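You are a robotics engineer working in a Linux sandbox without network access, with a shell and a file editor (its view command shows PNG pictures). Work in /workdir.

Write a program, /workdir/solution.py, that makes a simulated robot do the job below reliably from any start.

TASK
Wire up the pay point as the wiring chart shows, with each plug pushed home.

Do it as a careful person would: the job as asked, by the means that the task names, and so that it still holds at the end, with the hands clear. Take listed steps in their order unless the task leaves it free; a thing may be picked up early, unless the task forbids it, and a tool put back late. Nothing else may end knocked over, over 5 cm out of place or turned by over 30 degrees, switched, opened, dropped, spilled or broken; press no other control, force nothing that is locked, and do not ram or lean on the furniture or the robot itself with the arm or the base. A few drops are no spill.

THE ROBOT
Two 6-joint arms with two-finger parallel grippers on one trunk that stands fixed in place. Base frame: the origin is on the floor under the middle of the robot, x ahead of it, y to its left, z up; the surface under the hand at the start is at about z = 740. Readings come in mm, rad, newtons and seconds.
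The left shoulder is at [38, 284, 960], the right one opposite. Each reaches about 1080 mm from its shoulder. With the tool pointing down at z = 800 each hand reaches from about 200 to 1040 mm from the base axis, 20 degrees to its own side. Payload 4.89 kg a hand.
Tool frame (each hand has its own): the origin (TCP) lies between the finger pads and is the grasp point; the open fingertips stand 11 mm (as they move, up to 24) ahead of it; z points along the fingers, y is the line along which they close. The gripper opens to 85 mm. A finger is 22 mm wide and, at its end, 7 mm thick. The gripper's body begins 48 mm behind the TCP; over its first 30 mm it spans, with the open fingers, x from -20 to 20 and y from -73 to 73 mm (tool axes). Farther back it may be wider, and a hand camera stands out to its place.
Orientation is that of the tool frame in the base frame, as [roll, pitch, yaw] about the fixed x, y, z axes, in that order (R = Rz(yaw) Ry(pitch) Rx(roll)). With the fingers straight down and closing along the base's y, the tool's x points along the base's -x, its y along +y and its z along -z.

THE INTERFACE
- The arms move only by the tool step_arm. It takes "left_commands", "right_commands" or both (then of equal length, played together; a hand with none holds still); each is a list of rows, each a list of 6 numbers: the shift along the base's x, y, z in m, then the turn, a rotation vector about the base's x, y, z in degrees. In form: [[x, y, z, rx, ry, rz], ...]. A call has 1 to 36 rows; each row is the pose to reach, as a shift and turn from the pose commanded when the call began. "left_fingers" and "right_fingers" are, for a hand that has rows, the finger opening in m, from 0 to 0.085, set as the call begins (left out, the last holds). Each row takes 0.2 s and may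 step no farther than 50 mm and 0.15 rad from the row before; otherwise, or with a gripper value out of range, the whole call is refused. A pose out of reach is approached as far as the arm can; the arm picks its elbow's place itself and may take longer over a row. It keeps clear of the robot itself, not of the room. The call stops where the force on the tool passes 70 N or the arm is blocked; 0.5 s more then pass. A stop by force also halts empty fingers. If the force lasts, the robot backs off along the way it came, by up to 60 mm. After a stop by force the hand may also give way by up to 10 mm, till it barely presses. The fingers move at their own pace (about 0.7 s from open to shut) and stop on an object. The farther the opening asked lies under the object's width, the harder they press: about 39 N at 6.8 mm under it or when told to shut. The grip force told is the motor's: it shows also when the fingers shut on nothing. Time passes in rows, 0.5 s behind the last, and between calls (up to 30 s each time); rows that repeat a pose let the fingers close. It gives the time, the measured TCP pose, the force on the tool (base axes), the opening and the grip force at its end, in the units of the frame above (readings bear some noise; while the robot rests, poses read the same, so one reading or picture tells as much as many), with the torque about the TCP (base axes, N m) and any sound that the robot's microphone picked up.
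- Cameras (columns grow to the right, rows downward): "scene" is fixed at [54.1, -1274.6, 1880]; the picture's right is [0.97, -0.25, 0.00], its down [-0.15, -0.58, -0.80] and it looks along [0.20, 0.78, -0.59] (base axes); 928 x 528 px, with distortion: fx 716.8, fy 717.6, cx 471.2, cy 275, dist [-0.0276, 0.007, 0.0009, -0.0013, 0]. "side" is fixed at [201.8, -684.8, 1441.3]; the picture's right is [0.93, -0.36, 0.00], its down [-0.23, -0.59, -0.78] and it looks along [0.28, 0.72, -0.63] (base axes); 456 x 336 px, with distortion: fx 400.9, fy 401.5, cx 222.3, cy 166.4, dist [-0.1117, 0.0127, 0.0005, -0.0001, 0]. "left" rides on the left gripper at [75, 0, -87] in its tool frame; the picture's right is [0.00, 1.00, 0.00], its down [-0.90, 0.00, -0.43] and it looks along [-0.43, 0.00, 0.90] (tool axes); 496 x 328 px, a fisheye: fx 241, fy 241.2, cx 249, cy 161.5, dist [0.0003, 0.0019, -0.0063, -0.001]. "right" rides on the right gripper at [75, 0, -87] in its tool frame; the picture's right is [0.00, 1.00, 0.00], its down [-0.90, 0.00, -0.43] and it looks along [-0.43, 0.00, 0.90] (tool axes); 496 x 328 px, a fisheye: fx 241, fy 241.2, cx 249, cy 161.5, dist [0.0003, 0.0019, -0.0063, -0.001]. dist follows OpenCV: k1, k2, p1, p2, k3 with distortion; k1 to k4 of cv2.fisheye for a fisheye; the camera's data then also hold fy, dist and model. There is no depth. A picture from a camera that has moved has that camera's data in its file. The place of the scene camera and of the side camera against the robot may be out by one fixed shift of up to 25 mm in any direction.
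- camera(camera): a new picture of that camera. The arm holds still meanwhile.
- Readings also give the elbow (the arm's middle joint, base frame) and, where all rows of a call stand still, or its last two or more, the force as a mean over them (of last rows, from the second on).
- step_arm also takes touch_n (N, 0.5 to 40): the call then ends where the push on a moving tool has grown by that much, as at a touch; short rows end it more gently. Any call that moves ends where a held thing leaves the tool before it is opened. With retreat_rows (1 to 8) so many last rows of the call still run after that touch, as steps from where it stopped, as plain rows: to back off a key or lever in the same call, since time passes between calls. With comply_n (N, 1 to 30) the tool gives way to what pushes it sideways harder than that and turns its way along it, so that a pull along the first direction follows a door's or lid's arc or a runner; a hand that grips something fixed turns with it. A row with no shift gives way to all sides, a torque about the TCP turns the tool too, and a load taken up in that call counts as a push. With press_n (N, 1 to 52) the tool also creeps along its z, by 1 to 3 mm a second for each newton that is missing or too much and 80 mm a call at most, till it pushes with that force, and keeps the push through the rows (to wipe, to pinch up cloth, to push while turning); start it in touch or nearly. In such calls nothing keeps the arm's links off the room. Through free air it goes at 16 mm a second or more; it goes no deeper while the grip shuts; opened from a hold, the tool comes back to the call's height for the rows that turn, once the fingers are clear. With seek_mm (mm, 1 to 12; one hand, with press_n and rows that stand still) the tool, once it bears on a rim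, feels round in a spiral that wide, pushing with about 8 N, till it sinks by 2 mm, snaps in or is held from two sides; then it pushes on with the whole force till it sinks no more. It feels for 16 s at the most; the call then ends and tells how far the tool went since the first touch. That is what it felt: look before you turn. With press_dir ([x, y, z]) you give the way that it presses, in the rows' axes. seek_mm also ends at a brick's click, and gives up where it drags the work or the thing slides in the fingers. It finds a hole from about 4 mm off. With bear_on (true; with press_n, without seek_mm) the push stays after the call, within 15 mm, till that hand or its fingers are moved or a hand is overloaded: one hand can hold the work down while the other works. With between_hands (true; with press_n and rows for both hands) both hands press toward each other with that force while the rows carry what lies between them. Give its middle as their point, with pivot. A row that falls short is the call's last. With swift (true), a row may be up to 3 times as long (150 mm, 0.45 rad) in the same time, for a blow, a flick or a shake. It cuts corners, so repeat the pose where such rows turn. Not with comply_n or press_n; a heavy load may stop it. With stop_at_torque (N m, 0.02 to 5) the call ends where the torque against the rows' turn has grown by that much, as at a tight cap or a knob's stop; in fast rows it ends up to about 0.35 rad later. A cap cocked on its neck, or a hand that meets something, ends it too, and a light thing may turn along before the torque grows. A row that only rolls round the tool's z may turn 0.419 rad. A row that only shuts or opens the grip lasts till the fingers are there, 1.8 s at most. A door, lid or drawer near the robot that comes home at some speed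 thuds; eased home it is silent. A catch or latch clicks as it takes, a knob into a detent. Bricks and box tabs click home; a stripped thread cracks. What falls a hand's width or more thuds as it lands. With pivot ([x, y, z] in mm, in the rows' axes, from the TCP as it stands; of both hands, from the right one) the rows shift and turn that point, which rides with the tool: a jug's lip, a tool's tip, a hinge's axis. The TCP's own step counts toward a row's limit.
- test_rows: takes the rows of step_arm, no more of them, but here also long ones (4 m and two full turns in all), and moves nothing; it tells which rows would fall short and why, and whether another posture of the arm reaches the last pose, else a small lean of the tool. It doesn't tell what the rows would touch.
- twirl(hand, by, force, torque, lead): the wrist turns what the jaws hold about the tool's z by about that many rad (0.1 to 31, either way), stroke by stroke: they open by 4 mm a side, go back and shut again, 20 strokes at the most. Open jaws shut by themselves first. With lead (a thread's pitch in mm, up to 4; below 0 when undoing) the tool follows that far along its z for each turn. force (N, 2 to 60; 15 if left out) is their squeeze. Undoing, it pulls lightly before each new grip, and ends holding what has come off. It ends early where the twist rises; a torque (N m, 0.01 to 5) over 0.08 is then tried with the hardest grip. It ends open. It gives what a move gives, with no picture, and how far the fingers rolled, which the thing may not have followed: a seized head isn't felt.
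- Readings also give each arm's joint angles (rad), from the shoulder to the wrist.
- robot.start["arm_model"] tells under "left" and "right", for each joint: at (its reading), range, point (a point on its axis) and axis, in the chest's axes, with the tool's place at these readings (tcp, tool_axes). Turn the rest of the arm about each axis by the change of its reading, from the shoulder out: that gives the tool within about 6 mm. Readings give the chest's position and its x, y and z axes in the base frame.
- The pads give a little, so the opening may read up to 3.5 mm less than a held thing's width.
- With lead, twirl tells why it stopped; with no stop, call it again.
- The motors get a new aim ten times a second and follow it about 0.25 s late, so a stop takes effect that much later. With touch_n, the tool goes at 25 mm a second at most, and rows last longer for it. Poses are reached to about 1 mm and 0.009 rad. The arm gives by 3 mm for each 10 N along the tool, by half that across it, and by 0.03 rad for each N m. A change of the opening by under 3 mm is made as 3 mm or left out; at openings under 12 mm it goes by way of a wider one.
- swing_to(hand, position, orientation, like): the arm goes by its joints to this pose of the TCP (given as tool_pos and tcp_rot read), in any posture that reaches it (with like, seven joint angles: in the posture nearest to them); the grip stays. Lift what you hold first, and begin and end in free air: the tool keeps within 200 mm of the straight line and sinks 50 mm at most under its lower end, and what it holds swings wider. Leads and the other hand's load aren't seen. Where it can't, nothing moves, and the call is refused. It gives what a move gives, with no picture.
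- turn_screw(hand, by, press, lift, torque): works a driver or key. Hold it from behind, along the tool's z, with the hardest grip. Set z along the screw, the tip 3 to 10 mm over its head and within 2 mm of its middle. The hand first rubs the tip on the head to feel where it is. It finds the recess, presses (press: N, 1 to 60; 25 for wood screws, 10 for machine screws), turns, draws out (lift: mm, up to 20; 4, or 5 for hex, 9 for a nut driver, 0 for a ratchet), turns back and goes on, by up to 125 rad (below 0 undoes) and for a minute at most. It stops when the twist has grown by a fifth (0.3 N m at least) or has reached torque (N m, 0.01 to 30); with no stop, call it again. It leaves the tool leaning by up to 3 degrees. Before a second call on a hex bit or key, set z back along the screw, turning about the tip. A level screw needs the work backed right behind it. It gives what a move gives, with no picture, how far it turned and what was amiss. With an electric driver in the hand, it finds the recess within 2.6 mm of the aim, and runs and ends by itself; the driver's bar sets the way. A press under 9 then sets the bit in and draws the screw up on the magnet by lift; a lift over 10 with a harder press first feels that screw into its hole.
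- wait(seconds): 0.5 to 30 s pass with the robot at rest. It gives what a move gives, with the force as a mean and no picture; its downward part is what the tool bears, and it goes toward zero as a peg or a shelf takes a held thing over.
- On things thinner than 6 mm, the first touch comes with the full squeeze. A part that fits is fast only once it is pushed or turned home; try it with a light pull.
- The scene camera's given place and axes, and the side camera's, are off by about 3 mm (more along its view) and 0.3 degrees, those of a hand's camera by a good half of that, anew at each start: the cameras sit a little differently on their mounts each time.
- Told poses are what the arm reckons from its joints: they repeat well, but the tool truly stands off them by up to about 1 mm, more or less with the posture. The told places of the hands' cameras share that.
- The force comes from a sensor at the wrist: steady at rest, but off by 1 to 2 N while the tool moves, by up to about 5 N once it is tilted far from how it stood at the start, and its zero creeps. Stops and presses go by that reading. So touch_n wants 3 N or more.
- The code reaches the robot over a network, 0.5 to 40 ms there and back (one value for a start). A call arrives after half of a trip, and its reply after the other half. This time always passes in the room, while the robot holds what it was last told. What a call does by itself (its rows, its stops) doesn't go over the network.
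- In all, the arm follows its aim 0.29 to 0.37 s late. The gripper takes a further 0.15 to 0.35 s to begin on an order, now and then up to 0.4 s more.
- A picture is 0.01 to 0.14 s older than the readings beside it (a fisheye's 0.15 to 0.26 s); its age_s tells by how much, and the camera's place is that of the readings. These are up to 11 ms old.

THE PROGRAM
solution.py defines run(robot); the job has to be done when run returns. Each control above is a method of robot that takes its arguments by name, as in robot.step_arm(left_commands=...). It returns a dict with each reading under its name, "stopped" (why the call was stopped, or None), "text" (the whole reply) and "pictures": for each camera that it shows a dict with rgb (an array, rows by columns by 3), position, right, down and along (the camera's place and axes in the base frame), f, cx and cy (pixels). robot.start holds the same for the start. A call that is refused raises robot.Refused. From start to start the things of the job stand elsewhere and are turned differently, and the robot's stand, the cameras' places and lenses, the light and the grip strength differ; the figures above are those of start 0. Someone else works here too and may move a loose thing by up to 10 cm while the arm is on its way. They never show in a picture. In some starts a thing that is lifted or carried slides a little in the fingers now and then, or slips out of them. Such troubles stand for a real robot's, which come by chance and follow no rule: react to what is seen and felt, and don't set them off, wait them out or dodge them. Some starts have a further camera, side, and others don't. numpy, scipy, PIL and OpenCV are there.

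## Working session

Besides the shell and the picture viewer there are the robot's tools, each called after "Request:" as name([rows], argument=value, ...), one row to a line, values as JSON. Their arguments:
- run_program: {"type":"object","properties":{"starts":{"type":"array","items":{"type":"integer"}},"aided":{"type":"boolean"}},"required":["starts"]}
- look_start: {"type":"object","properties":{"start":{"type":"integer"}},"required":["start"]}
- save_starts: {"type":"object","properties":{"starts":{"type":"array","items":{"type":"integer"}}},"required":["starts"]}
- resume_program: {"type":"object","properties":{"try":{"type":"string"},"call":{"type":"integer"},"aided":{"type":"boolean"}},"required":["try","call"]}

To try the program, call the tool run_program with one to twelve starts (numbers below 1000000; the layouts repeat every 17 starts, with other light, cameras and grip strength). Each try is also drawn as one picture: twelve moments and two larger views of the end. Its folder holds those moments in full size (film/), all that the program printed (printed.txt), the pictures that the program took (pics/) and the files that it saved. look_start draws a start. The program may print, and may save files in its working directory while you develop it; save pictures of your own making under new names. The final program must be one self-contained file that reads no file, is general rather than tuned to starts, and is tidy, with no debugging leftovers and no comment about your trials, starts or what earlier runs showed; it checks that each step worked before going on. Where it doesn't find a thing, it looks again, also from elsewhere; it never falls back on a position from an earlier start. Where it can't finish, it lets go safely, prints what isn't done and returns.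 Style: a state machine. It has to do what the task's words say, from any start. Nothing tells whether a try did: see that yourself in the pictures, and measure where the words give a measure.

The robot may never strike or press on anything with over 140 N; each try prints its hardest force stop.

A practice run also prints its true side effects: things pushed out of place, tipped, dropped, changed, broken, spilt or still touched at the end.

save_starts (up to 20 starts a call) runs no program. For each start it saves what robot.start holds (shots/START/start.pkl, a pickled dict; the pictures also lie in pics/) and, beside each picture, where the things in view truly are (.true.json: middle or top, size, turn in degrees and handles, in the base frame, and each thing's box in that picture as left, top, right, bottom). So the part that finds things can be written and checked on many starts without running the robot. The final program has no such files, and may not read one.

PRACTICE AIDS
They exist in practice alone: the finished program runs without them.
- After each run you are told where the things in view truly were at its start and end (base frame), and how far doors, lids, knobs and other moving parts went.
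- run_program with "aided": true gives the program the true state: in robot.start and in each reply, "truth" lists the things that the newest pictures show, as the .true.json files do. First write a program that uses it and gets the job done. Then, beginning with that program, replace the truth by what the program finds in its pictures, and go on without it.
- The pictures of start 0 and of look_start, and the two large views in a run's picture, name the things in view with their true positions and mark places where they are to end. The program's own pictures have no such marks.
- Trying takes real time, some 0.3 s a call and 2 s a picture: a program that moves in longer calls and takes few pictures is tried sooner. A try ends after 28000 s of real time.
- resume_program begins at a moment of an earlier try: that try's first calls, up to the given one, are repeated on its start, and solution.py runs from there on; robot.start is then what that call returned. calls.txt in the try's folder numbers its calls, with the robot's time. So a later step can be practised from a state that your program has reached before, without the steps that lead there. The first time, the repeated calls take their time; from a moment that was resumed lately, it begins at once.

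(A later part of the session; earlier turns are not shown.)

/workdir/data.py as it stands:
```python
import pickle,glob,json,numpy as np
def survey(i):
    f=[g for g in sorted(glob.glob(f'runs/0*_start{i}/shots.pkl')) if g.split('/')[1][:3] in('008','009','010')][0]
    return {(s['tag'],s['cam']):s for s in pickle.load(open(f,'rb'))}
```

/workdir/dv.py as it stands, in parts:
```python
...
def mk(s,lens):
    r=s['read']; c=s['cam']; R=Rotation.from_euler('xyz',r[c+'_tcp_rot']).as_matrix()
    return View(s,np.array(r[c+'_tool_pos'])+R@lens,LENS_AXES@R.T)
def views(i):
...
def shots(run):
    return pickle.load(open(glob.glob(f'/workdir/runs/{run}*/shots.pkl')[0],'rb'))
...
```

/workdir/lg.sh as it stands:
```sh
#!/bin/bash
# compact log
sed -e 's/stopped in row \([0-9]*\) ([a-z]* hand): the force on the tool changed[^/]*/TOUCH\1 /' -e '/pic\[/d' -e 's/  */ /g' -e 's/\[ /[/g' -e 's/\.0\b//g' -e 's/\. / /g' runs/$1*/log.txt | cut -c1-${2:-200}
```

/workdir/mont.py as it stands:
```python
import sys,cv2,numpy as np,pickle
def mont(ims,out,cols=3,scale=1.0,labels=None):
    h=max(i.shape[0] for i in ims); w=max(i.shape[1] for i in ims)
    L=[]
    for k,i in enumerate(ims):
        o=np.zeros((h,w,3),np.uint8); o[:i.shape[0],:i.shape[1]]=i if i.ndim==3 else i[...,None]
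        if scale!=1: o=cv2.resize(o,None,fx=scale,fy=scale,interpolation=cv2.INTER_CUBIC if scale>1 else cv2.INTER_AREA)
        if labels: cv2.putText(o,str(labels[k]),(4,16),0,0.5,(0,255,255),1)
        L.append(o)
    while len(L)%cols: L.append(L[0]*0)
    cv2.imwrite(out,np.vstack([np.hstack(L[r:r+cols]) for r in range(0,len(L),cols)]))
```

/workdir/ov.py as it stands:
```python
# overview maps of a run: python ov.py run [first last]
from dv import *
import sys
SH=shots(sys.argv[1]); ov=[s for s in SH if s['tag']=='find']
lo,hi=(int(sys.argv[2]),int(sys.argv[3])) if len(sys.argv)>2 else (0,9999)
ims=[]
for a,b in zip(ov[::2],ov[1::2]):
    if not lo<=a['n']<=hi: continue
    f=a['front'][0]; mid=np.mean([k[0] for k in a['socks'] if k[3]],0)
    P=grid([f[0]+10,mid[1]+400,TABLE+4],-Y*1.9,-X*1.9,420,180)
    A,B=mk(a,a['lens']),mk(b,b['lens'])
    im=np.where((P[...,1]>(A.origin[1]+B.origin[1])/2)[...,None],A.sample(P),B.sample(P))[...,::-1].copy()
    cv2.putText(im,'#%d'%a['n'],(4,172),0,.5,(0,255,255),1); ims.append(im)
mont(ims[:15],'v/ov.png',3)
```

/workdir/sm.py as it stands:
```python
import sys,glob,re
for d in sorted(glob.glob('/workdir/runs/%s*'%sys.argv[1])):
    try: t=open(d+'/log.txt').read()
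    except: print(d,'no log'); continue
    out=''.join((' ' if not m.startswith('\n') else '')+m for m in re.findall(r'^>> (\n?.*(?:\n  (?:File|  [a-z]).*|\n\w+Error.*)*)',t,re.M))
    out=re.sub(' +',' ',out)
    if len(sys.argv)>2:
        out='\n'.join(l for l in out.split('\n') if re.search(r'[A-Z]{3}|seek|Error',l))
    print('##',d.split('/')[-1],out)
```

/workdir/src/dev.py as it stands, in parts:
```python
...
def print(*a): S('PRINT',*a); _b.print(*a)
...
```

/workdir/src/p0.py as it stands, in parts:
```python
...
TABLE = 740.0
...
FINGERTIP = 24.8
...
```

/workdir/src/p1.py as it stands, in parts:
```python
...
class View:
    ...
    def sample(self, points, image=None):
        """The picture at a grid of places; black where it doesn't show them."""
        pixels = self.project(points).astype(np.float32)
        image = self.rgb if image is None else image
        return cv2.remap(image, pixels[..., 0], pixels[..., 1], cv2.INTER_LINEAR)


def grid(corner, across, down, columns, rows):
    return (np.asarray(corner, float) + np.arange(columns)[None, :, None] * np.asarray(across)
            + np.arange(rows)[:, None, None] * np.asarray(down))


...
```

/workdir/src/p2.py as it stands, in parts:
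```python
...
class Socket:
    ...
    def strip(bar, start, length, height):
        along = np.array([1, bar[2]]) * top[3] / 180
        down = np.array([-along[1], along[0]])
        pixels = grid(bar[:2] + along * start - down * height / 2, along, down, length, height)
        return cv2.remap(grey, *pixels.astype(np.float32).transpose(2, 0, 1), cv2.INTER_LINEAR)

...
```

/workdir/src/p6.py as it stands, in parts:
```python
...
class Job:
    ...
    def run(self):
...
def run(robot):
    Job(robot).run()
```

View /workdir/v/ov.png

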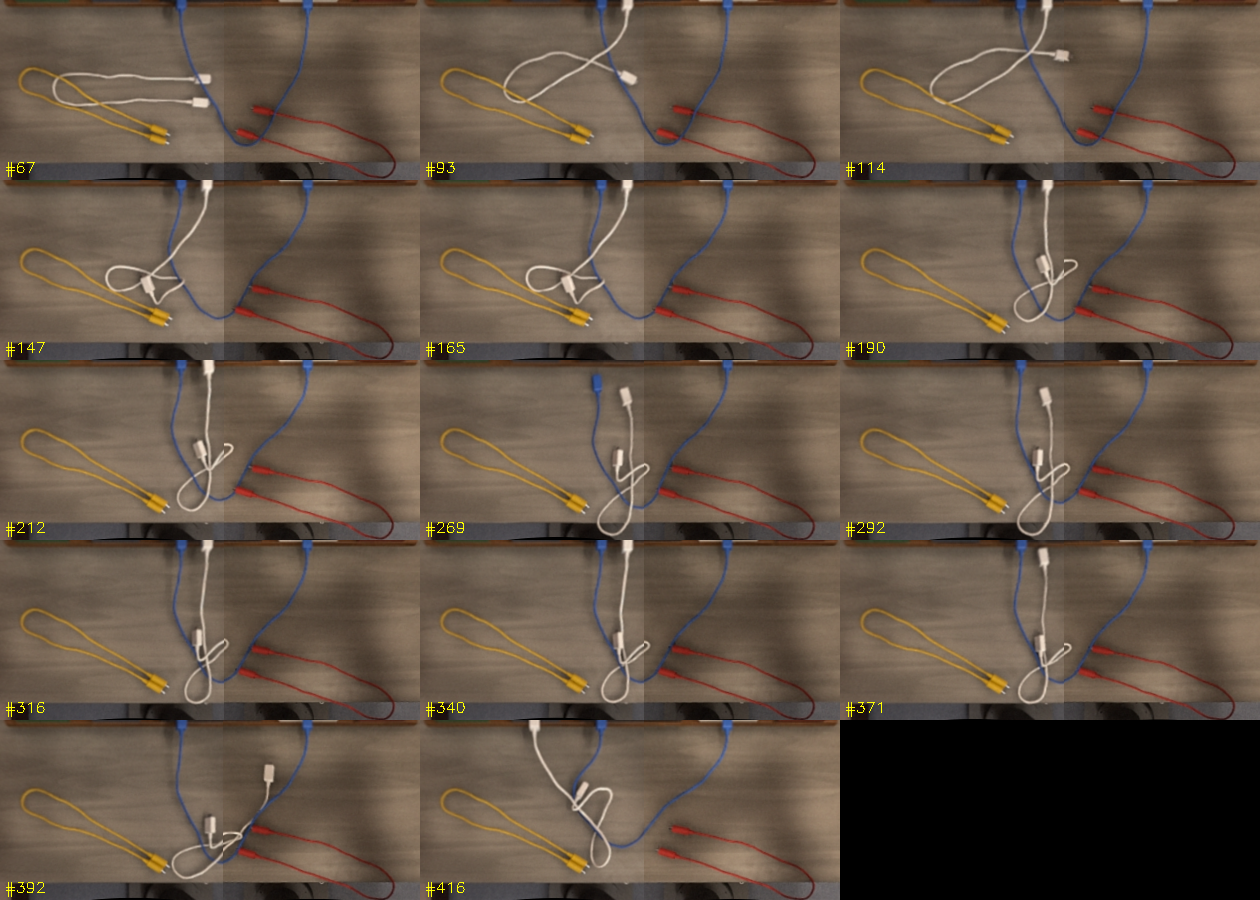

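```bash
cd /workdir; ./lg.sh 014_start12 220 | awk '/#21[5-9] /,/#267 /' | cut -c1-220 | head -50
```

```text
 #216 t374 r1.4 l 8 [368.1 119.9 824.8] [0 0.1 -0 ] F [-0 0 0.] w 85.2 ([479, 69, 778], -82, 99) ([338, 73, 750], -70, 90) 
 #218 t376 r1.2 l 5 [367.8 35.5 824.7] [-0.1 0.1 -0 ] F [-0 0 0.] w 85.2 ([479, 69, 778], -82, 99) ([338, 73, 750], -70, 90) 
 fit 2 False white [340.8 72.8 746 ] [17.8 -0 0 ] 0.68 err(1.1,-1,-4) -2 pitch0
 fit 2 False white [340.3 72.7 746 ] [17.8 -0 0 ] 0.66 err(0.6,-1,-4) -2 pitch0
 fit 2 True white [339.4 73.4 748.7] [17.4 -4.5 19.9] 0.71 err(-0,-0.1,-1.2) -3 pitch0
>> 0.66 err(0.6,-1,-4) -2 pitch0
== choose t376 real699
>> L PINCH d71 o11 (2,0,0) c3.1 back 
== grasp t376 real699
 #221 t379 r2 l 8 [287 53.4 785.4] [2.3 -0.2 0 ] F [-0 0 0.] w 10.8 ([338, 73, 750], -70, 90) 
 #222 t382 r2.8 l 10 [286.7 53.4 746.5] [1.8 -0.3 -0 ] F [-0 -0 1.] w 10.8 ([338, 73, 750], -70, 90) 
 #223 t383 r3.6 l 7 [287.4 54.3 739.7] [1.8 0.2 -0.1] F [-1 -0 1.] w 10.8 ([338, 73, 750], -70, 90) TOUCH6 
 #224 t385 r3.6 l 2 [287.3 54.3 739.7] [1.8 0.2 -0.1] F [-0 0 0.] w 2.4 ([338, 74, 750], -71, 90) 
>> w2.4 z-0.3
== lay_down t385 real711
 #227 t388 r9.2 l 19 [244.2 52.8 743.8] [1.6 0.9 -0.1] F [-0 -0 0.] w 2.4 ([322, 77, 750], -93, 90) heard: pop, pop / TOUCH5 
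>> HEARD lay_down #227 ['heard: pop, pop']
 #228 t389 r3.2 l 3 [244.8 52.7 742.8] [1.6 0.9 -0 ] F [0 0 3.] w 2.4 ([322, 77, 750], -93, 90) TOUCH2 
 #229 t390 r3.9 l 3 [244.5 52.8 743.8] [1.6 0.9 -0.1] F [0 0 1.] w 2.4 ([322, 77, 750], -93, 90) 
>> LAY (340,73) (289,137) at (244,53,4,2,1,0) w2.4
== release t390 real728
 #230 t392 r3.9 l 2 [244.5 52.7 743.9] [1.6 0.9 -0.1] F [0 0 1.] w 12.4 ([322, 77, 750], -93, 90) 
 #231 t394 r3.4 l 7 [243.7 53.2 799 ] [1.6 0.9 -0.1] F [-0 0 -0.] w 12.4 ([322, 77, 750], -93, 90) 
== find t394 real735
== inspect t394 real735
 #232 t397 r2.7 l 15 [543.9 299.8 940.1] [0.1 -0 0.2] F [-0 -0 0.] w 12.4 
 #233 t400 r2.3 both 12 [544 300 939.9] [0.1 -0.1 -0.3] F [-0 0 0.] w 84.8 
 #236 t402 r1.3 r 7 [543.9 -200.3 940.3] [-0 -0 -0.] F [0 0 1.] w 85.2 
 #237 t404 r1.3 both 7 [543.4 120.2 940.2] [0.1 -0.2 0 ] F [-0 0 0.] w 84.8 
 fit 1 False blue [464.5 117 782 ] [2.9 -0 0 ] 0.92 err(0,1,36) -3 pitch-1
>> ins b-20/0.92
== unplug t404 real746
 #240 t407 r2 r 9 [370.4 -339.7 1080.9] [-0 -0 -0.] F [1 0 0.] w 85.2 
 #241 t410 r2 l 9 [467.1 116.4 818.9] [0.1 12.2 0.1] F [0 1 1.] w 30.8 
 #242 t413 r1.8 l 11 [476.5 115.8 775.3] [0.1 12.2 0.1] F [0 1 1.] w 30.8 
 #243 t415 r1.1 l 2 [476.4 115.8 775.3] [0.1 11.7 0.2] F [1 1 1.] w 0 
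>> UNPLUG hub socket 1 w0
== release t415 real752
 #244 t416 r0.9 l 2 [476.4 115.8 775.3] [0.1 11.7 0.2] F [1 1 1.] w 10 
 #245 t418 r1.3 l 7 [464.9 115.9 829.3] [0.1 11.7 0.2] F [0 1 0.] w 10 
== find t418 real755
== inspect t418 real755
 #246 t421 r1.9 l 10 [544 300.4 939.8] [-0.1 0.2 0 ] F [0 0 0.] w 85.2 
 #247 t424 r2.5 both 12 [544.6 299.8 939.7] [-0.1 0.3 0 ] F [-0 -0 0.] w 85.2 
 #250 t426 r1.3 r 7 [543.6 -200.3 939.9] [-0 -0 -0.] F [0 0 -0.] w 85.2 
 #251 t428 r1.4 both 7 [543.8 119.9 940.3] [-0.1 -0.2 0.1] F [0 0 0.] w 85.2 
 fit 1 False white [516.4 69.3 782 ] [-4.2 -0 -0 ] 0.00 err(75.1,13,36) -21 pitch0
>> ins w31.9/0.00
== unplug t428 real764
 #254 t430 r2 r 9 [369.7 -339.3 1080.4] [0.6 -0.1 0.4] F [0 0 0.] w 85.2 
```

```bash
cd /workdir; cat dv.py; cat > t8.py <<'E'
from dv import *
import glob
rows=[];ims=[]
for d in sorted(glob.glob('runs/014_start*')):
    for s in shots(d.split('/')[-1]):
        if s['tag']!='insert': continue
        h=s['cam']; R=Rotation.from_euler('xyz',s['read'][h+'_tcp_rot']).as_matrix(); tip=np.array(s['read'][h+'_tool_pos'])+FINGERTIP*R[:,2]
        T=[t for t in s['truth'] if t['name']==s['colour']+' plug' and np.linalg.norm(t['centre']-tip)<30]
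        if not T: continue
        t=T[0]; rows.append((d[-7:],s['n'],s['colour'],t['tilt']-90,t['yaw']%180-90,np.array(t['centre'])-tip))
        if abs(t['tilt']-90)>=4 or len(rows)%9==0:
            im=cv2.resize(s['rgb'][110:270,190:310],None,fx=2,fy=2,interpolation=cv2.INTER_CUBIC)[...,::-1].copy(); cv2.putText(im,'%s %d p%d'%(d[-2:],s['n'],t['tilt']-90),(3,15),0,.5,(0,255,255),1); ims.append(im)
print(len(rows)); print(sorted((int(r[3]),r[2][0]) for r in rows))
mont(ims[:18],'v/a.png',6)
E
python t8.py
```

```text
import glob
for f in sorted(glob.glob('/workdir/src/p[0-9].py')): exec(compile(open(f).read(),f,'exec'))
from data import survey
from mont import mont
np.set_printoptions(suppress=True,linewidth=200,precision=2)
def mk(s,lens):
    r=s['read']; c=s['cam']; R=Rotation.from_euler('xyz',r[c+'_tcp_rot']).as_matrix()
    return View(s,np.array(r[c+'_tool_pos'])+R@lens,LENS_AXES@R.T)
def views(i):
    S=survey(i); L={c:locate_lens(S['chart',c]) for c in('left','right')}
    return {k:mk(s,L[k[1]]) for k,s in S.items()}
FACE=[500,550,500,500,550,500,500,500,500,550,600,550,500,500,500,550,600]
SHAPE=dict(blue=FLAT,white=FLAT,red=ROUND,yellow=ROUND)
def errs(p,truth):
    T=[t for t in truth if t['name']==p.colour+' plug']
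    if not T: return np.full(5,99.)
    mid=p.along((p.shape.nose-BOOT)/2); t=min(T,key=lambda t:np.linalg.norm(t['centre']-mid))
    d=(mid-t['centre'])@frame(p.heading); return np.r_[d,(p.heading-t['yaw'])%180-90,wrap(p.heading-t['yaw']-90)]
def setup(i):
    V=views(i); f=find_front([V['top','left'],V['top','right']]); FV=[v for k,v in V.items() if k[0].startswith('front')]
    f,S=find_sockets(FV,f)
    V={k:TableView(v,f) for k,v in V.items() if k[0]!='chart'}
    return V,f,S
def showamt(v):
    a=v.amounts; im=np.stack([a['blue']+a['white'],a['yellow']+a['white'],a['red']+a['yellow']+a['white']],-1); im[~v.usable]=.2
    return (np.clip(im,0,1)*255).astype('u1')
import pickle
def shots(run):
    return pickle.load(open(glob.glob(f'/workdir/runs/{run}*/shots.pkl')[0],'rb'))
def tv(s): return TableView(mk(s,s['lens']),Front(s['front'][0],s['front'][1]))
def trueplug(s,colour,near,heading):
    T=[t for t in s['truth'] if t['name']==colour+' plug']; t=min(T,key=lambda t:np.linalg.norm(np.array(t['centre'])-near))
    h=t['yaw']+90; h=h if abs(wrap(h-heading))<90 else h+180; p=Plug(colour,SHAPE[colour],np.array(t['centre'],float),wrap(h),t['tilt']-90.)
    return replace(p,centre=p.along((BOOT-p.shape.nose)/2))
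def crop(v,P,r=40,k=4,im=None,plugs=()):
    u=v.project(P).round().astype(int); im=v.rgb[...,::-1] if im is None else im
    im=np.pad(im,((r,r),(r,r),(0,0)))[u[1]:u[1]+2*r,u[0]:u[0]+2*r]; im=cv2.resize(im,None,fx=k,fy=k,interpolation=cv2.INTER_CUBIC)
    for p,c in zip(plugs,((0,255,0),(255,0,255))):
        for part in (p.body(),p.boot()): cv2.polylines(im,[cv2.convexHull(((v.project(part)-u+r+.5)*k).astype('i4'))],True,c,1)
    return im
def station(s):
    socks=[Socket(p,SHAPE[c],'',c,h,f) for p,c,f,h in s['socks']]
    return Station(Front(*s['front'][:2]),socks,s['front'][2])
68
[(-14, 'y'), (-13, 'w'), (-12, 'y'), (-11, 'r'), (-9, 'y'), (-7, 'y'), (-4, 'r'), (-4, 'w'), (-2, 'r'), (-2, 'r'), (-2, 'y'), (-1, 'b'), (-1, 'b'), (0, 'b'), (0, 'b'), (0, 'b'), (0, 'b'), (0, 'b'), (0, 'b'), (0, 'b'), (0, 'b'), (0, 'b'), (0, 'b'), (0, 'b'), (0, 'b'), (0, 'b'), (0, 'b'), (0, 'r'), (0, 'r'), (0, 'r'), (0, 'r'), (0, 'r'), (0, 'r'), (0, 'r'), (0, 'r'), (0, 'w'), (0, 'w'), (0, 'w'), (0, 'w'), (0, 'w'), (0, 'w'), (0, 'w'), (0, 'w'), (0, 'w'), (0, 'w'), (0, 'w'), (0, 'w'), (0, 'w'), (0, 'y'), (0, 'y'), (0, 'y'), (0, 'y'), (0, 'y'), (0, 'y'), (0, 'y'), (0, 'y'), (0, 'y'), (0, 'y'), (0, 'y'), (2, 'r'), (2, 'r'), (2, 'w'), (2, 'y'), (3, 'b'), (3, 'r'), (4, 'w'), (5, 'r'), (7, 'w')]
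```

View /workdir/v/a.png

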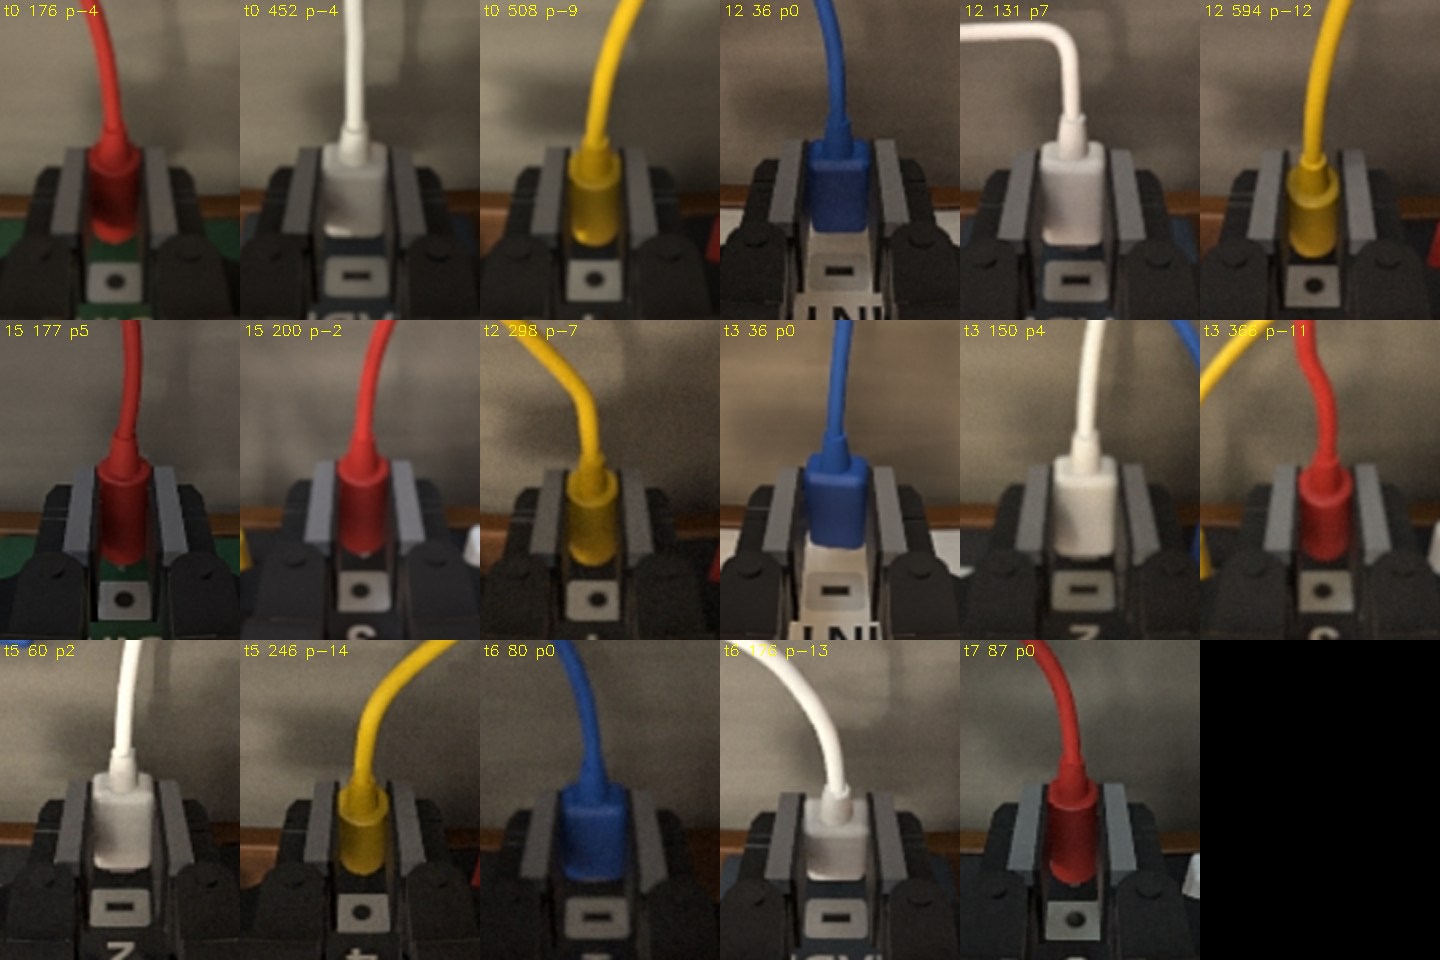

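```bash
cd /workdir; python sm.py 014 | grep -E "WIGGLE|seek|did not go|slipped|held back" | sed -E 's/.*(blue|white|red|yellow) \(.*->(hub|dev).*( [LR] ready [^ ]* [^ ]* [^ ]*).*(w[0-9.]+ z[-0-9.]+)/\1 \2 \3 \4/' | cut -c1-170; python sm.py 014 | grep -c "ins 30\*"; python sm.py 014 | grep END
```

```text
yellow hub  L ready d15 o30 (-90,12,0) w13.1 z2.2 inhand(0.0,0.7,1.4) -2,-9 ins 30 WIGGLE 40* z0,0
white dev  L ready d16 o33 (-101,12,0) w17.2 z2.0 inhand(0.4,-0.5,0.4) 0,7 ins 30 seek 30 WIGGLE 40 - z-5,11 PRINT Setback: the white plug did not go into the white lead'
yellow hub  L ready d15 o30 (-108,12,0) w13.6 z2.0 inhand(2.9,-0.2,2.4) 0,-12 ins 30 WIGGLE 40* z0,0
yellow hub  L ready d15 o30 (45,12,0) w13.1 z2.2 inhand(-0.5,-0.5,2.1) 1,-7 ins 30 WIGGLE 40* z0,0 ins r-2.7/0.89 w-0.8/0.78 b-2.0/0.88 w-0.7/0.81 r-2.1/0.89 y-1.0/0.86 b
blue dev  R ready d17 o28 (69,12,-12) w18.0 z5.6 inhand(-0.6,0.1,0.6) 2,0 ins 30 WIGGLE* z1,-2
white dev  L ready d16 o28 (-95,12,6) w17.7 z3.8 inhand(-0.3,-0.6,-0.2) -1,0 ins 30 WIGGLE* z0,-1
red hub  L ready d12 o25 (113,12,0) w13.5 z1.8 inhand(1.7,-0.6,2.6) -6,-11 ins 30 WIGGLE 40* z1,-4
white dev  L ready d16 o28 (-60,12,6) w17.6 z4.4 inhand(-1.0,-0.8,-0.2) -1,0 ins 30 WIGGLE 40* z0,0
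yellow hub  L ready d15 o30 (80,12,0) w13.6 z2.8 inhand(-1.0,0.0,3.2) -2,-14 ins 30 WIGGLE 40 - z4,-14 PRINT Setback: the yellow plug did not go into hub socket 4 LAY (45
white dev  L ready d16 o33 (-101,12,0) w17.2 z2.2 inhand(-0.9,-0.0,3.3) 0,-13 ins 30 WIGGLE 40* z0,-1
white dev  L ready d17 o28 (-127,12,12) w18.0 z5.7 inhand(-1.2,-0.8,0.8) -2,0 ins 30 WIGGLE 40* z0,0
57
END t1122 real1844
END t1485 real2547
END t399 real682
END t587 real1015
END t782 real1499
END t581 real1205
END t599 real965
END t533 real953
```

```bash
cd /workdir; ./lg.sh 014_start5 150 | awk '/ #247 /,/>> ins/'; ./lg.sh 014_start6 150 | awk '/ #177 /,/>> ins/';  ./lg.sh 014_start12 150 | awk '/ #595 /,/>> ins/'; ./lg.sh 014_start3 150 | awk '/ #367 /,/>> ins/'
```

```text
 #247 t466 r7.7 l 6 [467.2 -15.5 777.5] [-0.1 11.9 -0.1] F [-1 0 -0.] w 13.2 ([468, -16, 785], -92, 76) 
 #248 t468 r8.2 l 14 [475.8 -16 778.3] [-0.1 12 -0.1] F [-0 0 -0.] w 13.2 ([477, -16, 786], -92, 76) TOUCH7 
 #249 t470 r7.1 l 22 [480.1 -16.2 779.8] [0.1 12.3 0.2] F [7 -0 1.] w 13.2 ([481, -16, 787], -92, 76) TOUCH9 
 #250 t475 r4.4 l 20 [479.7 -16 780 ] [-0.1 10.6 0.5] F [-25 3 6.] w 13.2 ([481, -16, 787], -92, 76) 
 #251 t478 r4.5 l 21 [489.5 -16.1 779 ] [-0.1 9.5 0.6] F [-5 1 4.] w 13.2 ([481, -16, 787], -92, 76) TOUCH16 
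 #252 t481 r9 l 11 [456 -16.2 777.9] [-0.2 9.5 0.6] F [0 0 -1.] w 13.2 ([447, -16, 786], -92, 76) 
>> ins 30 WIGGLE 40 -
 #177 t344 r4.1 l 6 [470.1 180.3 778.6] [-0.1 11.9 -0.2] F [-0 -0 -0.] w 17.2 ([470, 180, 786], -91, 77) 
 #178 t346 r3.8 l 13 [476.7 180.4 779.5] [-0.1 12 -0.2] F [-1 -0 1.] w 17.2 ([476, 180, 787], -91, 78) TOUCH6 
 #179 t348 r5.4 l 21 [481.6 180.2 778.9] [-0 12.3 0.1] F [-3 -2 1.] w 16.8 ([481, 180, 786], -90, 79) TOUCH11 
 #180 t353 r6.7 l 19 [481.7 180.2 779 ] [-0.1 12.1 0.1] F [-27 0 8.] w 16.8 ([481, 180, 786], -90, 78) 
 #181 t357 r6.9 l 22 [489.5 180 775.5] [-0 11 0.3] F [-6 0 4.] w 16.8 ([483, 180, 782], -90, 89) heard: snap / TOUCH15 
>> ins 30 WIGGLE 40*
 #595 t1010 r2.9 l 6 [466.3 -16.5 776.9] [-0.2 11.9 0.2] F [0 1 1.] w 13.6 ([471, -17, 785], -90, 78) 
 #596 t1012 r2.6 l 15 [471.6 -16.3 776.9] [-0.2 11.9 0.1] F [1 1 0.] w 13.6 ([477, -16, 785], -90, 78) TOUCH5 
 #597 t1015 r5 l 21 [476.3 -16.3 778.1] [0.3 12.7 -0.1] F [-4 2 1.] w 13.6 ([481, -16, 786], -89, 79) TOUCH11 
 #598 t1019 r5.2 l 20 [476.4 -16.2 778.1] [0 12.5 -0.3] F [-23 1 4.] w 13.6 ([481, -16, 786], -89, 79) 
 #599 t1023 r6.3 l 22 [489.4 -15.8 774.4] [0.1 11.8 0.1] F [-4 3 4.] w 13.6 ([485, -16, 782], -90, 90) heard: snap / TOUCH17 
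>> ins 30 WIGGLE 40*
 #367 t662 r6.2 l 6 [468.8 28.7 777.3] [0.1 12.1 -0.3] F [0 0 -0.] w 13.5 ([470, 28, 785], -96, 79) 
 #368 t664 r5.6 l 15 [475.8 28.3 776.9] [0.2 11.7 -0 ] F [-0 0 -0.] w 13.5 ([477, 28, 785], -96, 79) TOUCH6 
 #369 t666 r7 l 22 [480.2 28.7 778.4] [-0.4 12.7 0.1] F [-2 -2 -1.] w 13.5 ([481, 28, 786], -97, 79) TOUCH10 
 #370 t671 r8.8 l 20 [480.2 28.6 778.5] [-0.2 12.2 -0.1] F [-25 -1 4.] w 13.5 ([481, 28, 786], -97, 79) 
 #371 t674 r8.7 l 21 [489.3 28.5 777.6] [-0.1 12.2 0 ] F [-5 -2 3.] w 13.2 ([484, 28, 783], -92, 86) heard: snap / TOUCH14 
>> ins 30 WIGGLE 40*
```

```bash
cd /workdir; python ov.py 014_start12 480 900
```

```text
(no output)
```

View /workdir/v/ov.png

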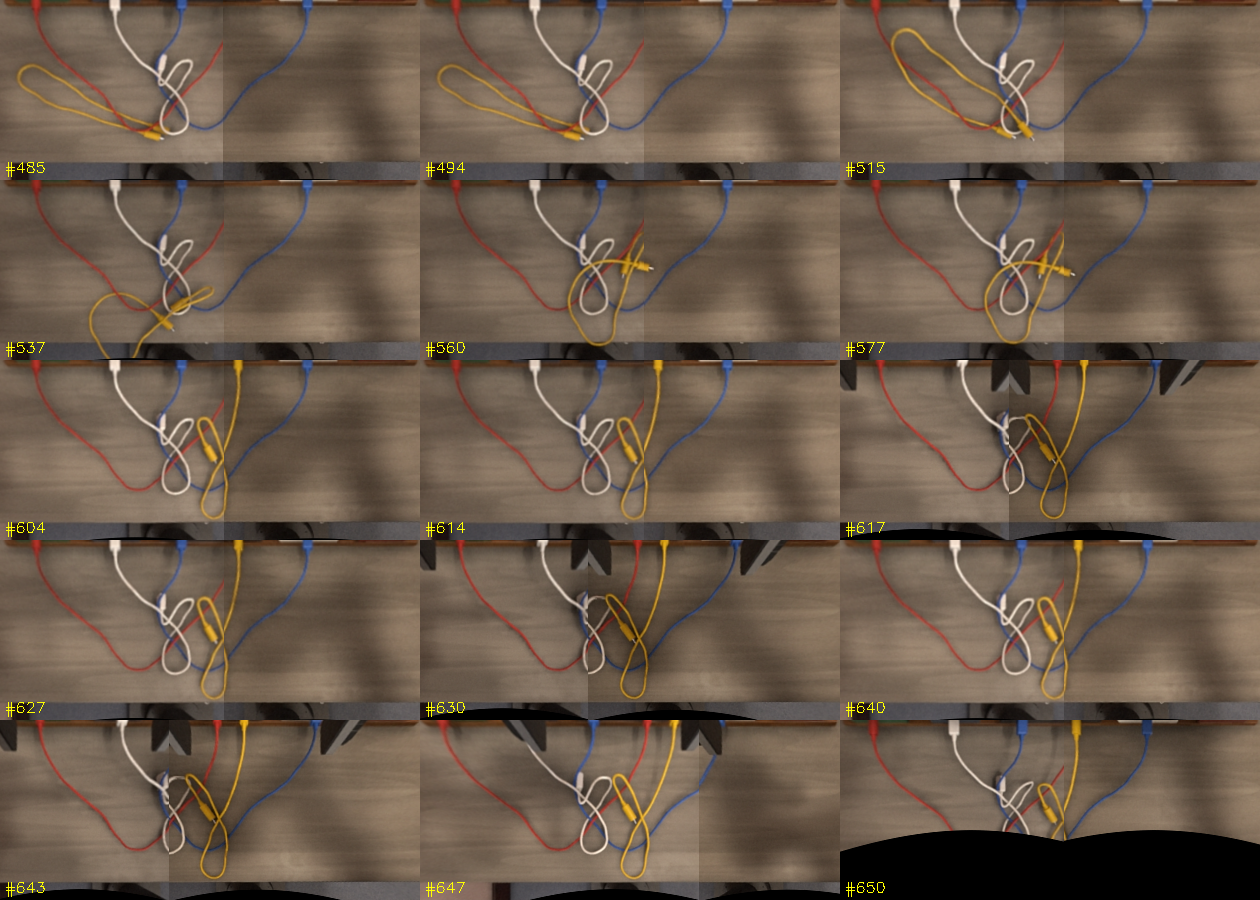

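```bash
cd /workdir; cat > sq.py <<'E'
# one token per round
import sys,glob,re,subprocess
out=subprocess.run(['python','sm.py',sys.argv[1]],capture_output=True,text=True).stdout
for blk in out.split('## ')[1:]:
    L=blk.split('\n'); toks=[]
    for l in L[1:]:
        m=re.match(r'#(\d+) t\d+ (\w)',l)
        if not m:
            if l.strip(): toks.append(l[:200])
            continue
        a='N' if 'NOGRIP' in l else 'D' if 'DISMISS' in l else 'P' if 'PINCH' in l else 'B' if 'BODY' in l else 'R' if ' ready ' in l else ''
        if 'RAISED' in l: a+='^'
        if re.search(r' 0\.0 ->',l): a+='h'
        m2=re.search(r'ins ((?:(?:\d+|seek|WIGGLE|ROCK|-)\*? ?)+)',l)
        if m2: a='' if a=='R' else a; s=m2.group(1).split(); a+=('+' if len(s)==1 else '+%d'%len(s)) if '*' in m2.group(1) else '!FAIL'
        for k,v in (('finger met','!met'),('shut to','!shut'),('slipped','!slip'),('held back','!held'),('no longer','!moved'),('did not get','!arr'),('pop','!POP'),('thud','!thud'),('UNPLUG','!UNPLUG'),('RAKE','!RAKE'),('passed its','!FORCE'),('left the tool','!left'),('no plug was','!none'),('Error','!ERROR'),('Not done','!NOTDONE'),('refused','!refused')):
            if k in l: a+=v
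        toks.append(m.group(2)+a+('' if a=='+' else '#'+m.group(1)))
    print(L[0].split()[0],' '.join(toks))
E
python sq.py 014
```

```text
014_start0 wB!shut!left#16 bB#35 w+ b+ b+ rB#132 r+ r+ yN#204 yP#214 yP#235 wD#256 yN#265 wD#275 yP!met#284 yN#300 yN#309 yN#320 yD#329 wD#341 wD#350 wD#363 wPh#380 wP#412 w+ yB#457 y+3#490 yN#515 yNh#525 yD#578 yD#597 yD#617 yD#637 yD#657 yD#677 yD#697 yD#717 yP#737 y+ END t1122 real1844
014_start12 b+ b+ w+ wP#90 w!FAIL#112 wB^!shut#145 wB^#163 wP#187 wP!POP!UNPLUG#209 b+ w+ wB^#313 wB!POP!left#337 wP#369 w+ r+ rP#438 r+ yN^#482 yP#492 yP^#513 yB#534 yR!met#557 y+3#574 yN#601 yN#611 yN^#624 yD^#637 yN#657 yD#670 yPh#690 yN#722 yB^!shut#731 yB^!shut#750 yR!shut#769 yN^#789 yB^!shut#800 yB#819 yB^#844 yB^#866 y+ END t1485 real2547
014_start15 w+ w+ b+ b+ y+ y+ r+ r+ END t399 real682
014_start2 b+ b+ w+ w+ r+ rP#135 r+ yN#182 yP#191 yR!shut#213 yB#232 y+ y+3#280 END t587 real1015
014_start3 b+2#16 b+ wB!shut#65 wB#84 w+2#107 w+ y+ r+ rR!met#204 rP#220 rB^#242 rP!thud#265 rP^!met#286 rP^#301 rB#323 r+3#347 yP#373 y+ END t782 real1499
014_start5 w+3#16 w+ b+ b+ r+ r+ yB#160 y+ yB#206 y!FAIL#228 yB^#258 y+ END t581 real1205
014_start6 bB#16 b+ b+ y+ w+ wP#134 w+3#156 y+ rP#207 rP#234 r+ r+ END t599 real965
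014_start7 w+3#16 w+ r+ r+ bP#117 b+ b+ y+ yR!met#209 yP#225 y+ END t533 real953
```

```bash
cd /workdir; cat > ex.py <<'E'
# close views of rounds: python ex.py run:n run:n ...
from dv import *
import sys
ims=[]; C={}
for a in sys.argv[1:]:
    r,n=a.split(':'); SH=C.setdefault(r,None) or shots(r); C[r]=SH
    E=[s for s in SH if s['tag']=='examine' and s['n']>int(n)][:2]
    c=E[0]['plug'][0]; P=grid([c[0]+90,c[1]+90,TABLE+6],-Y*.6,-X*.6,300,300)
    for s in E:
        im=mk(s,s['lens']).sample(P)[...,::-1].copy(); cv2.putText(im,a[4:]+' '+s['colour'],(4,292),0,.45,(0,255,255),1); ims.append(im)
mont(ims,'v/a.png',4)
E
python ex.py 014_start0:204 014_start0:265 014_start0:300 014_start0:515 014_start2:182 014_start12:601 014_start12:722 014_start12:187; python sm.py 014_start0 | grep -E "^#(2|3|5)" | cut -c1-150
```

```text
#35 t44 blue (450,-54,110) 1.3 ->dev 0.90 err(-1.3,-0.1,0.0) -1 pitch0 R BODY d17 o28 (-65,0,12) c1.2 w18.4 z2.8 LAY (451,-55) (409,-15) at (410,-17,6
#58 t85 white (417,96,-100) 1.3 ->hub 0.88 err(0.7,-0.3,-0.0) -1 pitch0 L ready d16 o33 (-99,12,0) c0.8 w17.3 z2.3 inhand(-1.4,0.9,-0.3) 0,0 ins 30* z
#204 t354 yellow (294,155,-120) 1.1 ->hub 0.84 err(-0.2,-0.3,-0.0) -1 pitch0 NOGRIP 
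#214 t363 yellow (276,185,90) 1.1 ->hub 0.83 err(1.0,1.6,-3.0) 4 pitch2 L PINCH d92 o20 (71,0,0) c2.8 back w3.2 z-0.4 LAY (276,165) (340,144) at (358,
#235 t402 yellow (292,153,-110) 1.2 ->hub 0.71 err(-4.9,-1.3,0.0) 6 pitch0 L PINCH d152 o15 (65,0,0) c4.3 back w2.9 z-0.3 LAY (296,162) (381,152) at (
#256 t440 white (397,54,160) 0.9 ->dev 0.26 DISMISS
#265 t452 yellow (294,158,-120) 1.3 ->hub 0.87 err(-0.8,0.7,-0.0) 1 pitch0 NOGRIP 
#275 t460 white (430,39,-180) 0.9 ->dev 0.23 DISMISS
#284 t472 yellow (301,209,-180) 1.3 ->hub 0.79 err(-4.5,0.9,-2.0) -27 pitch-10 L PINCH d130 o20 (61,0,0) c3.8 back w19.6 z3.4 PRINT Setback: a finger 
#300 t494 yellow (282,203,-170) 1.2 ->hub 0.86 err(-3.3,0.9,-1.0) -11 pitch-5 NOGRIP 
#309 t503 yellow (400,294,50) 0.9 ->dev 0.59 err(144.8,-51.2,-1.0) 38 pitch-5 NOGRIP 
#320 t515 yellow (337,222,-130) 1.0 ->hub 0.58 err(58.1,-21.4,-1.0) 19 pitch-5 NOGRIP 
#329 t526 yellow (366,255,60) 1.0 ->hub views4 0.53 DISMISS
#341 t536 white (411,47,170) 0.9 ->dev 0.26 DISMISS
#350 t550 white (471,32,-10) 0.9 ->dev views4 0.33 DISMISS
#363 t569 white (468,59,0) 0.9 ->dev views6 0.34 DISMISS
#380 t589 white (469,164,-36) 0.0 ->dev views8 0.00 err(-63.6,47.1,-4.0) 52 pitch0 L PINCH d61 o20 (-20,0,0) c2.1 back w3.2 z-0.2 LAY (469,164) (420,1
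#515 t805 yellow (400,170,-20) 1.2 ->dev 0.87 err(-0.2,0.3,0.0) -1 pitch0 NOGRIP 
#525 t827 yellow (205,35,-100) 0.0 ->dev views8 0.00 err(168.4,-167.1,-5.0) -83 pitch0 NOGRIP tests32
#578 t849 yellow (469,-39,0) 0.8 ->dev views8 0.31 DISMISS
#597 t870 yellow (469,-67,-10) 0.8 ->dev views8 0.35 DISMISS
```

View /workdir/v/a.png

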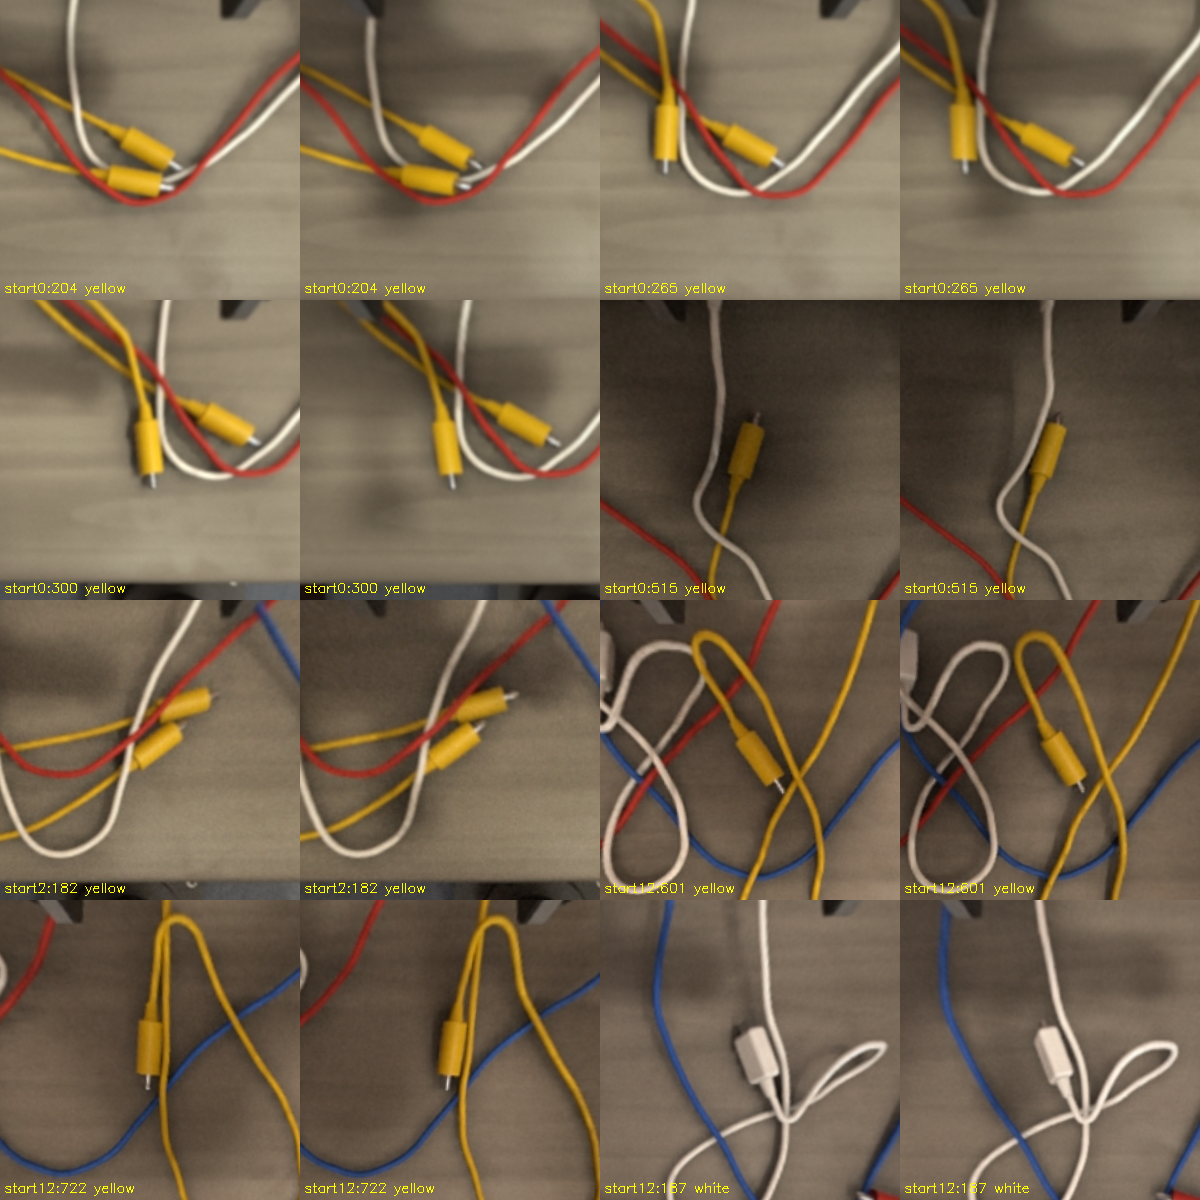

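```bash
cd /workdir; python - <<'E'
import json,glob,pickle,numpy as np
FACE=[500,550,500,500,550,500,500,500,500,550,600,550,500,500,500,550,600]
for i in range(17):
    fs=glob.glob(f'shots/{i}/**/*scene*.true.json',recursive=True)
    if not fs: print(i,'none'); continue
    T=json.load(open(fs[0])); T=T if isinstance(T,list) else T.get('things',T)
    P=[t for t in T if t['name'].endswith('plug')]
    k=[k for k in P[0] if k in('middle','centre')][0]
    print(i,' '.join('%s%d'%(t['name'][0],FACE[i]-t[k][0]) for t in sorted(P,key=lambda t:-t[k][0])))
E
```

```text
0 w34 b49 w81 b92 y206 r211 y247 r259
1 w59 b73 w104 b116 y131 y176 r183 r226
2 w104 b108 w151 b155 r185 y210 r232 y258
3 b40 w47 b85 w95 y137 r176 y182 r222
4 b64 w79 b109 w125 y164 r176 y206 r223
5 w57 b94 w98 r113 b137 r166 y201 y247
6 b36 b83 w133 y172 w181 r209 y220 r257
7 w59 b76 w97 b119 r120 r165 y201 y247
8 b48 r92 b94 w98 r137 w138 y182 y229
9 b55 b92 w108 w150 y166 r167 r214 y214
10 b121 w138 b168 w184 r233 y270 r280 y318
11 w68 b90 w112 b135 y186 r227 y233 r275
12 b100 w140 b143 w184 r200 y236 r247 y254
13 y73 w75 b106 w116 y120 b145 r221 r269
14 w70 b88 w116 b126 r172 y184 r218 y227
15 w79 b116 w123 b159 y171 y217 r238 r277
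16 b43 b87 w96 y112 r133 w136 y160 r180
```

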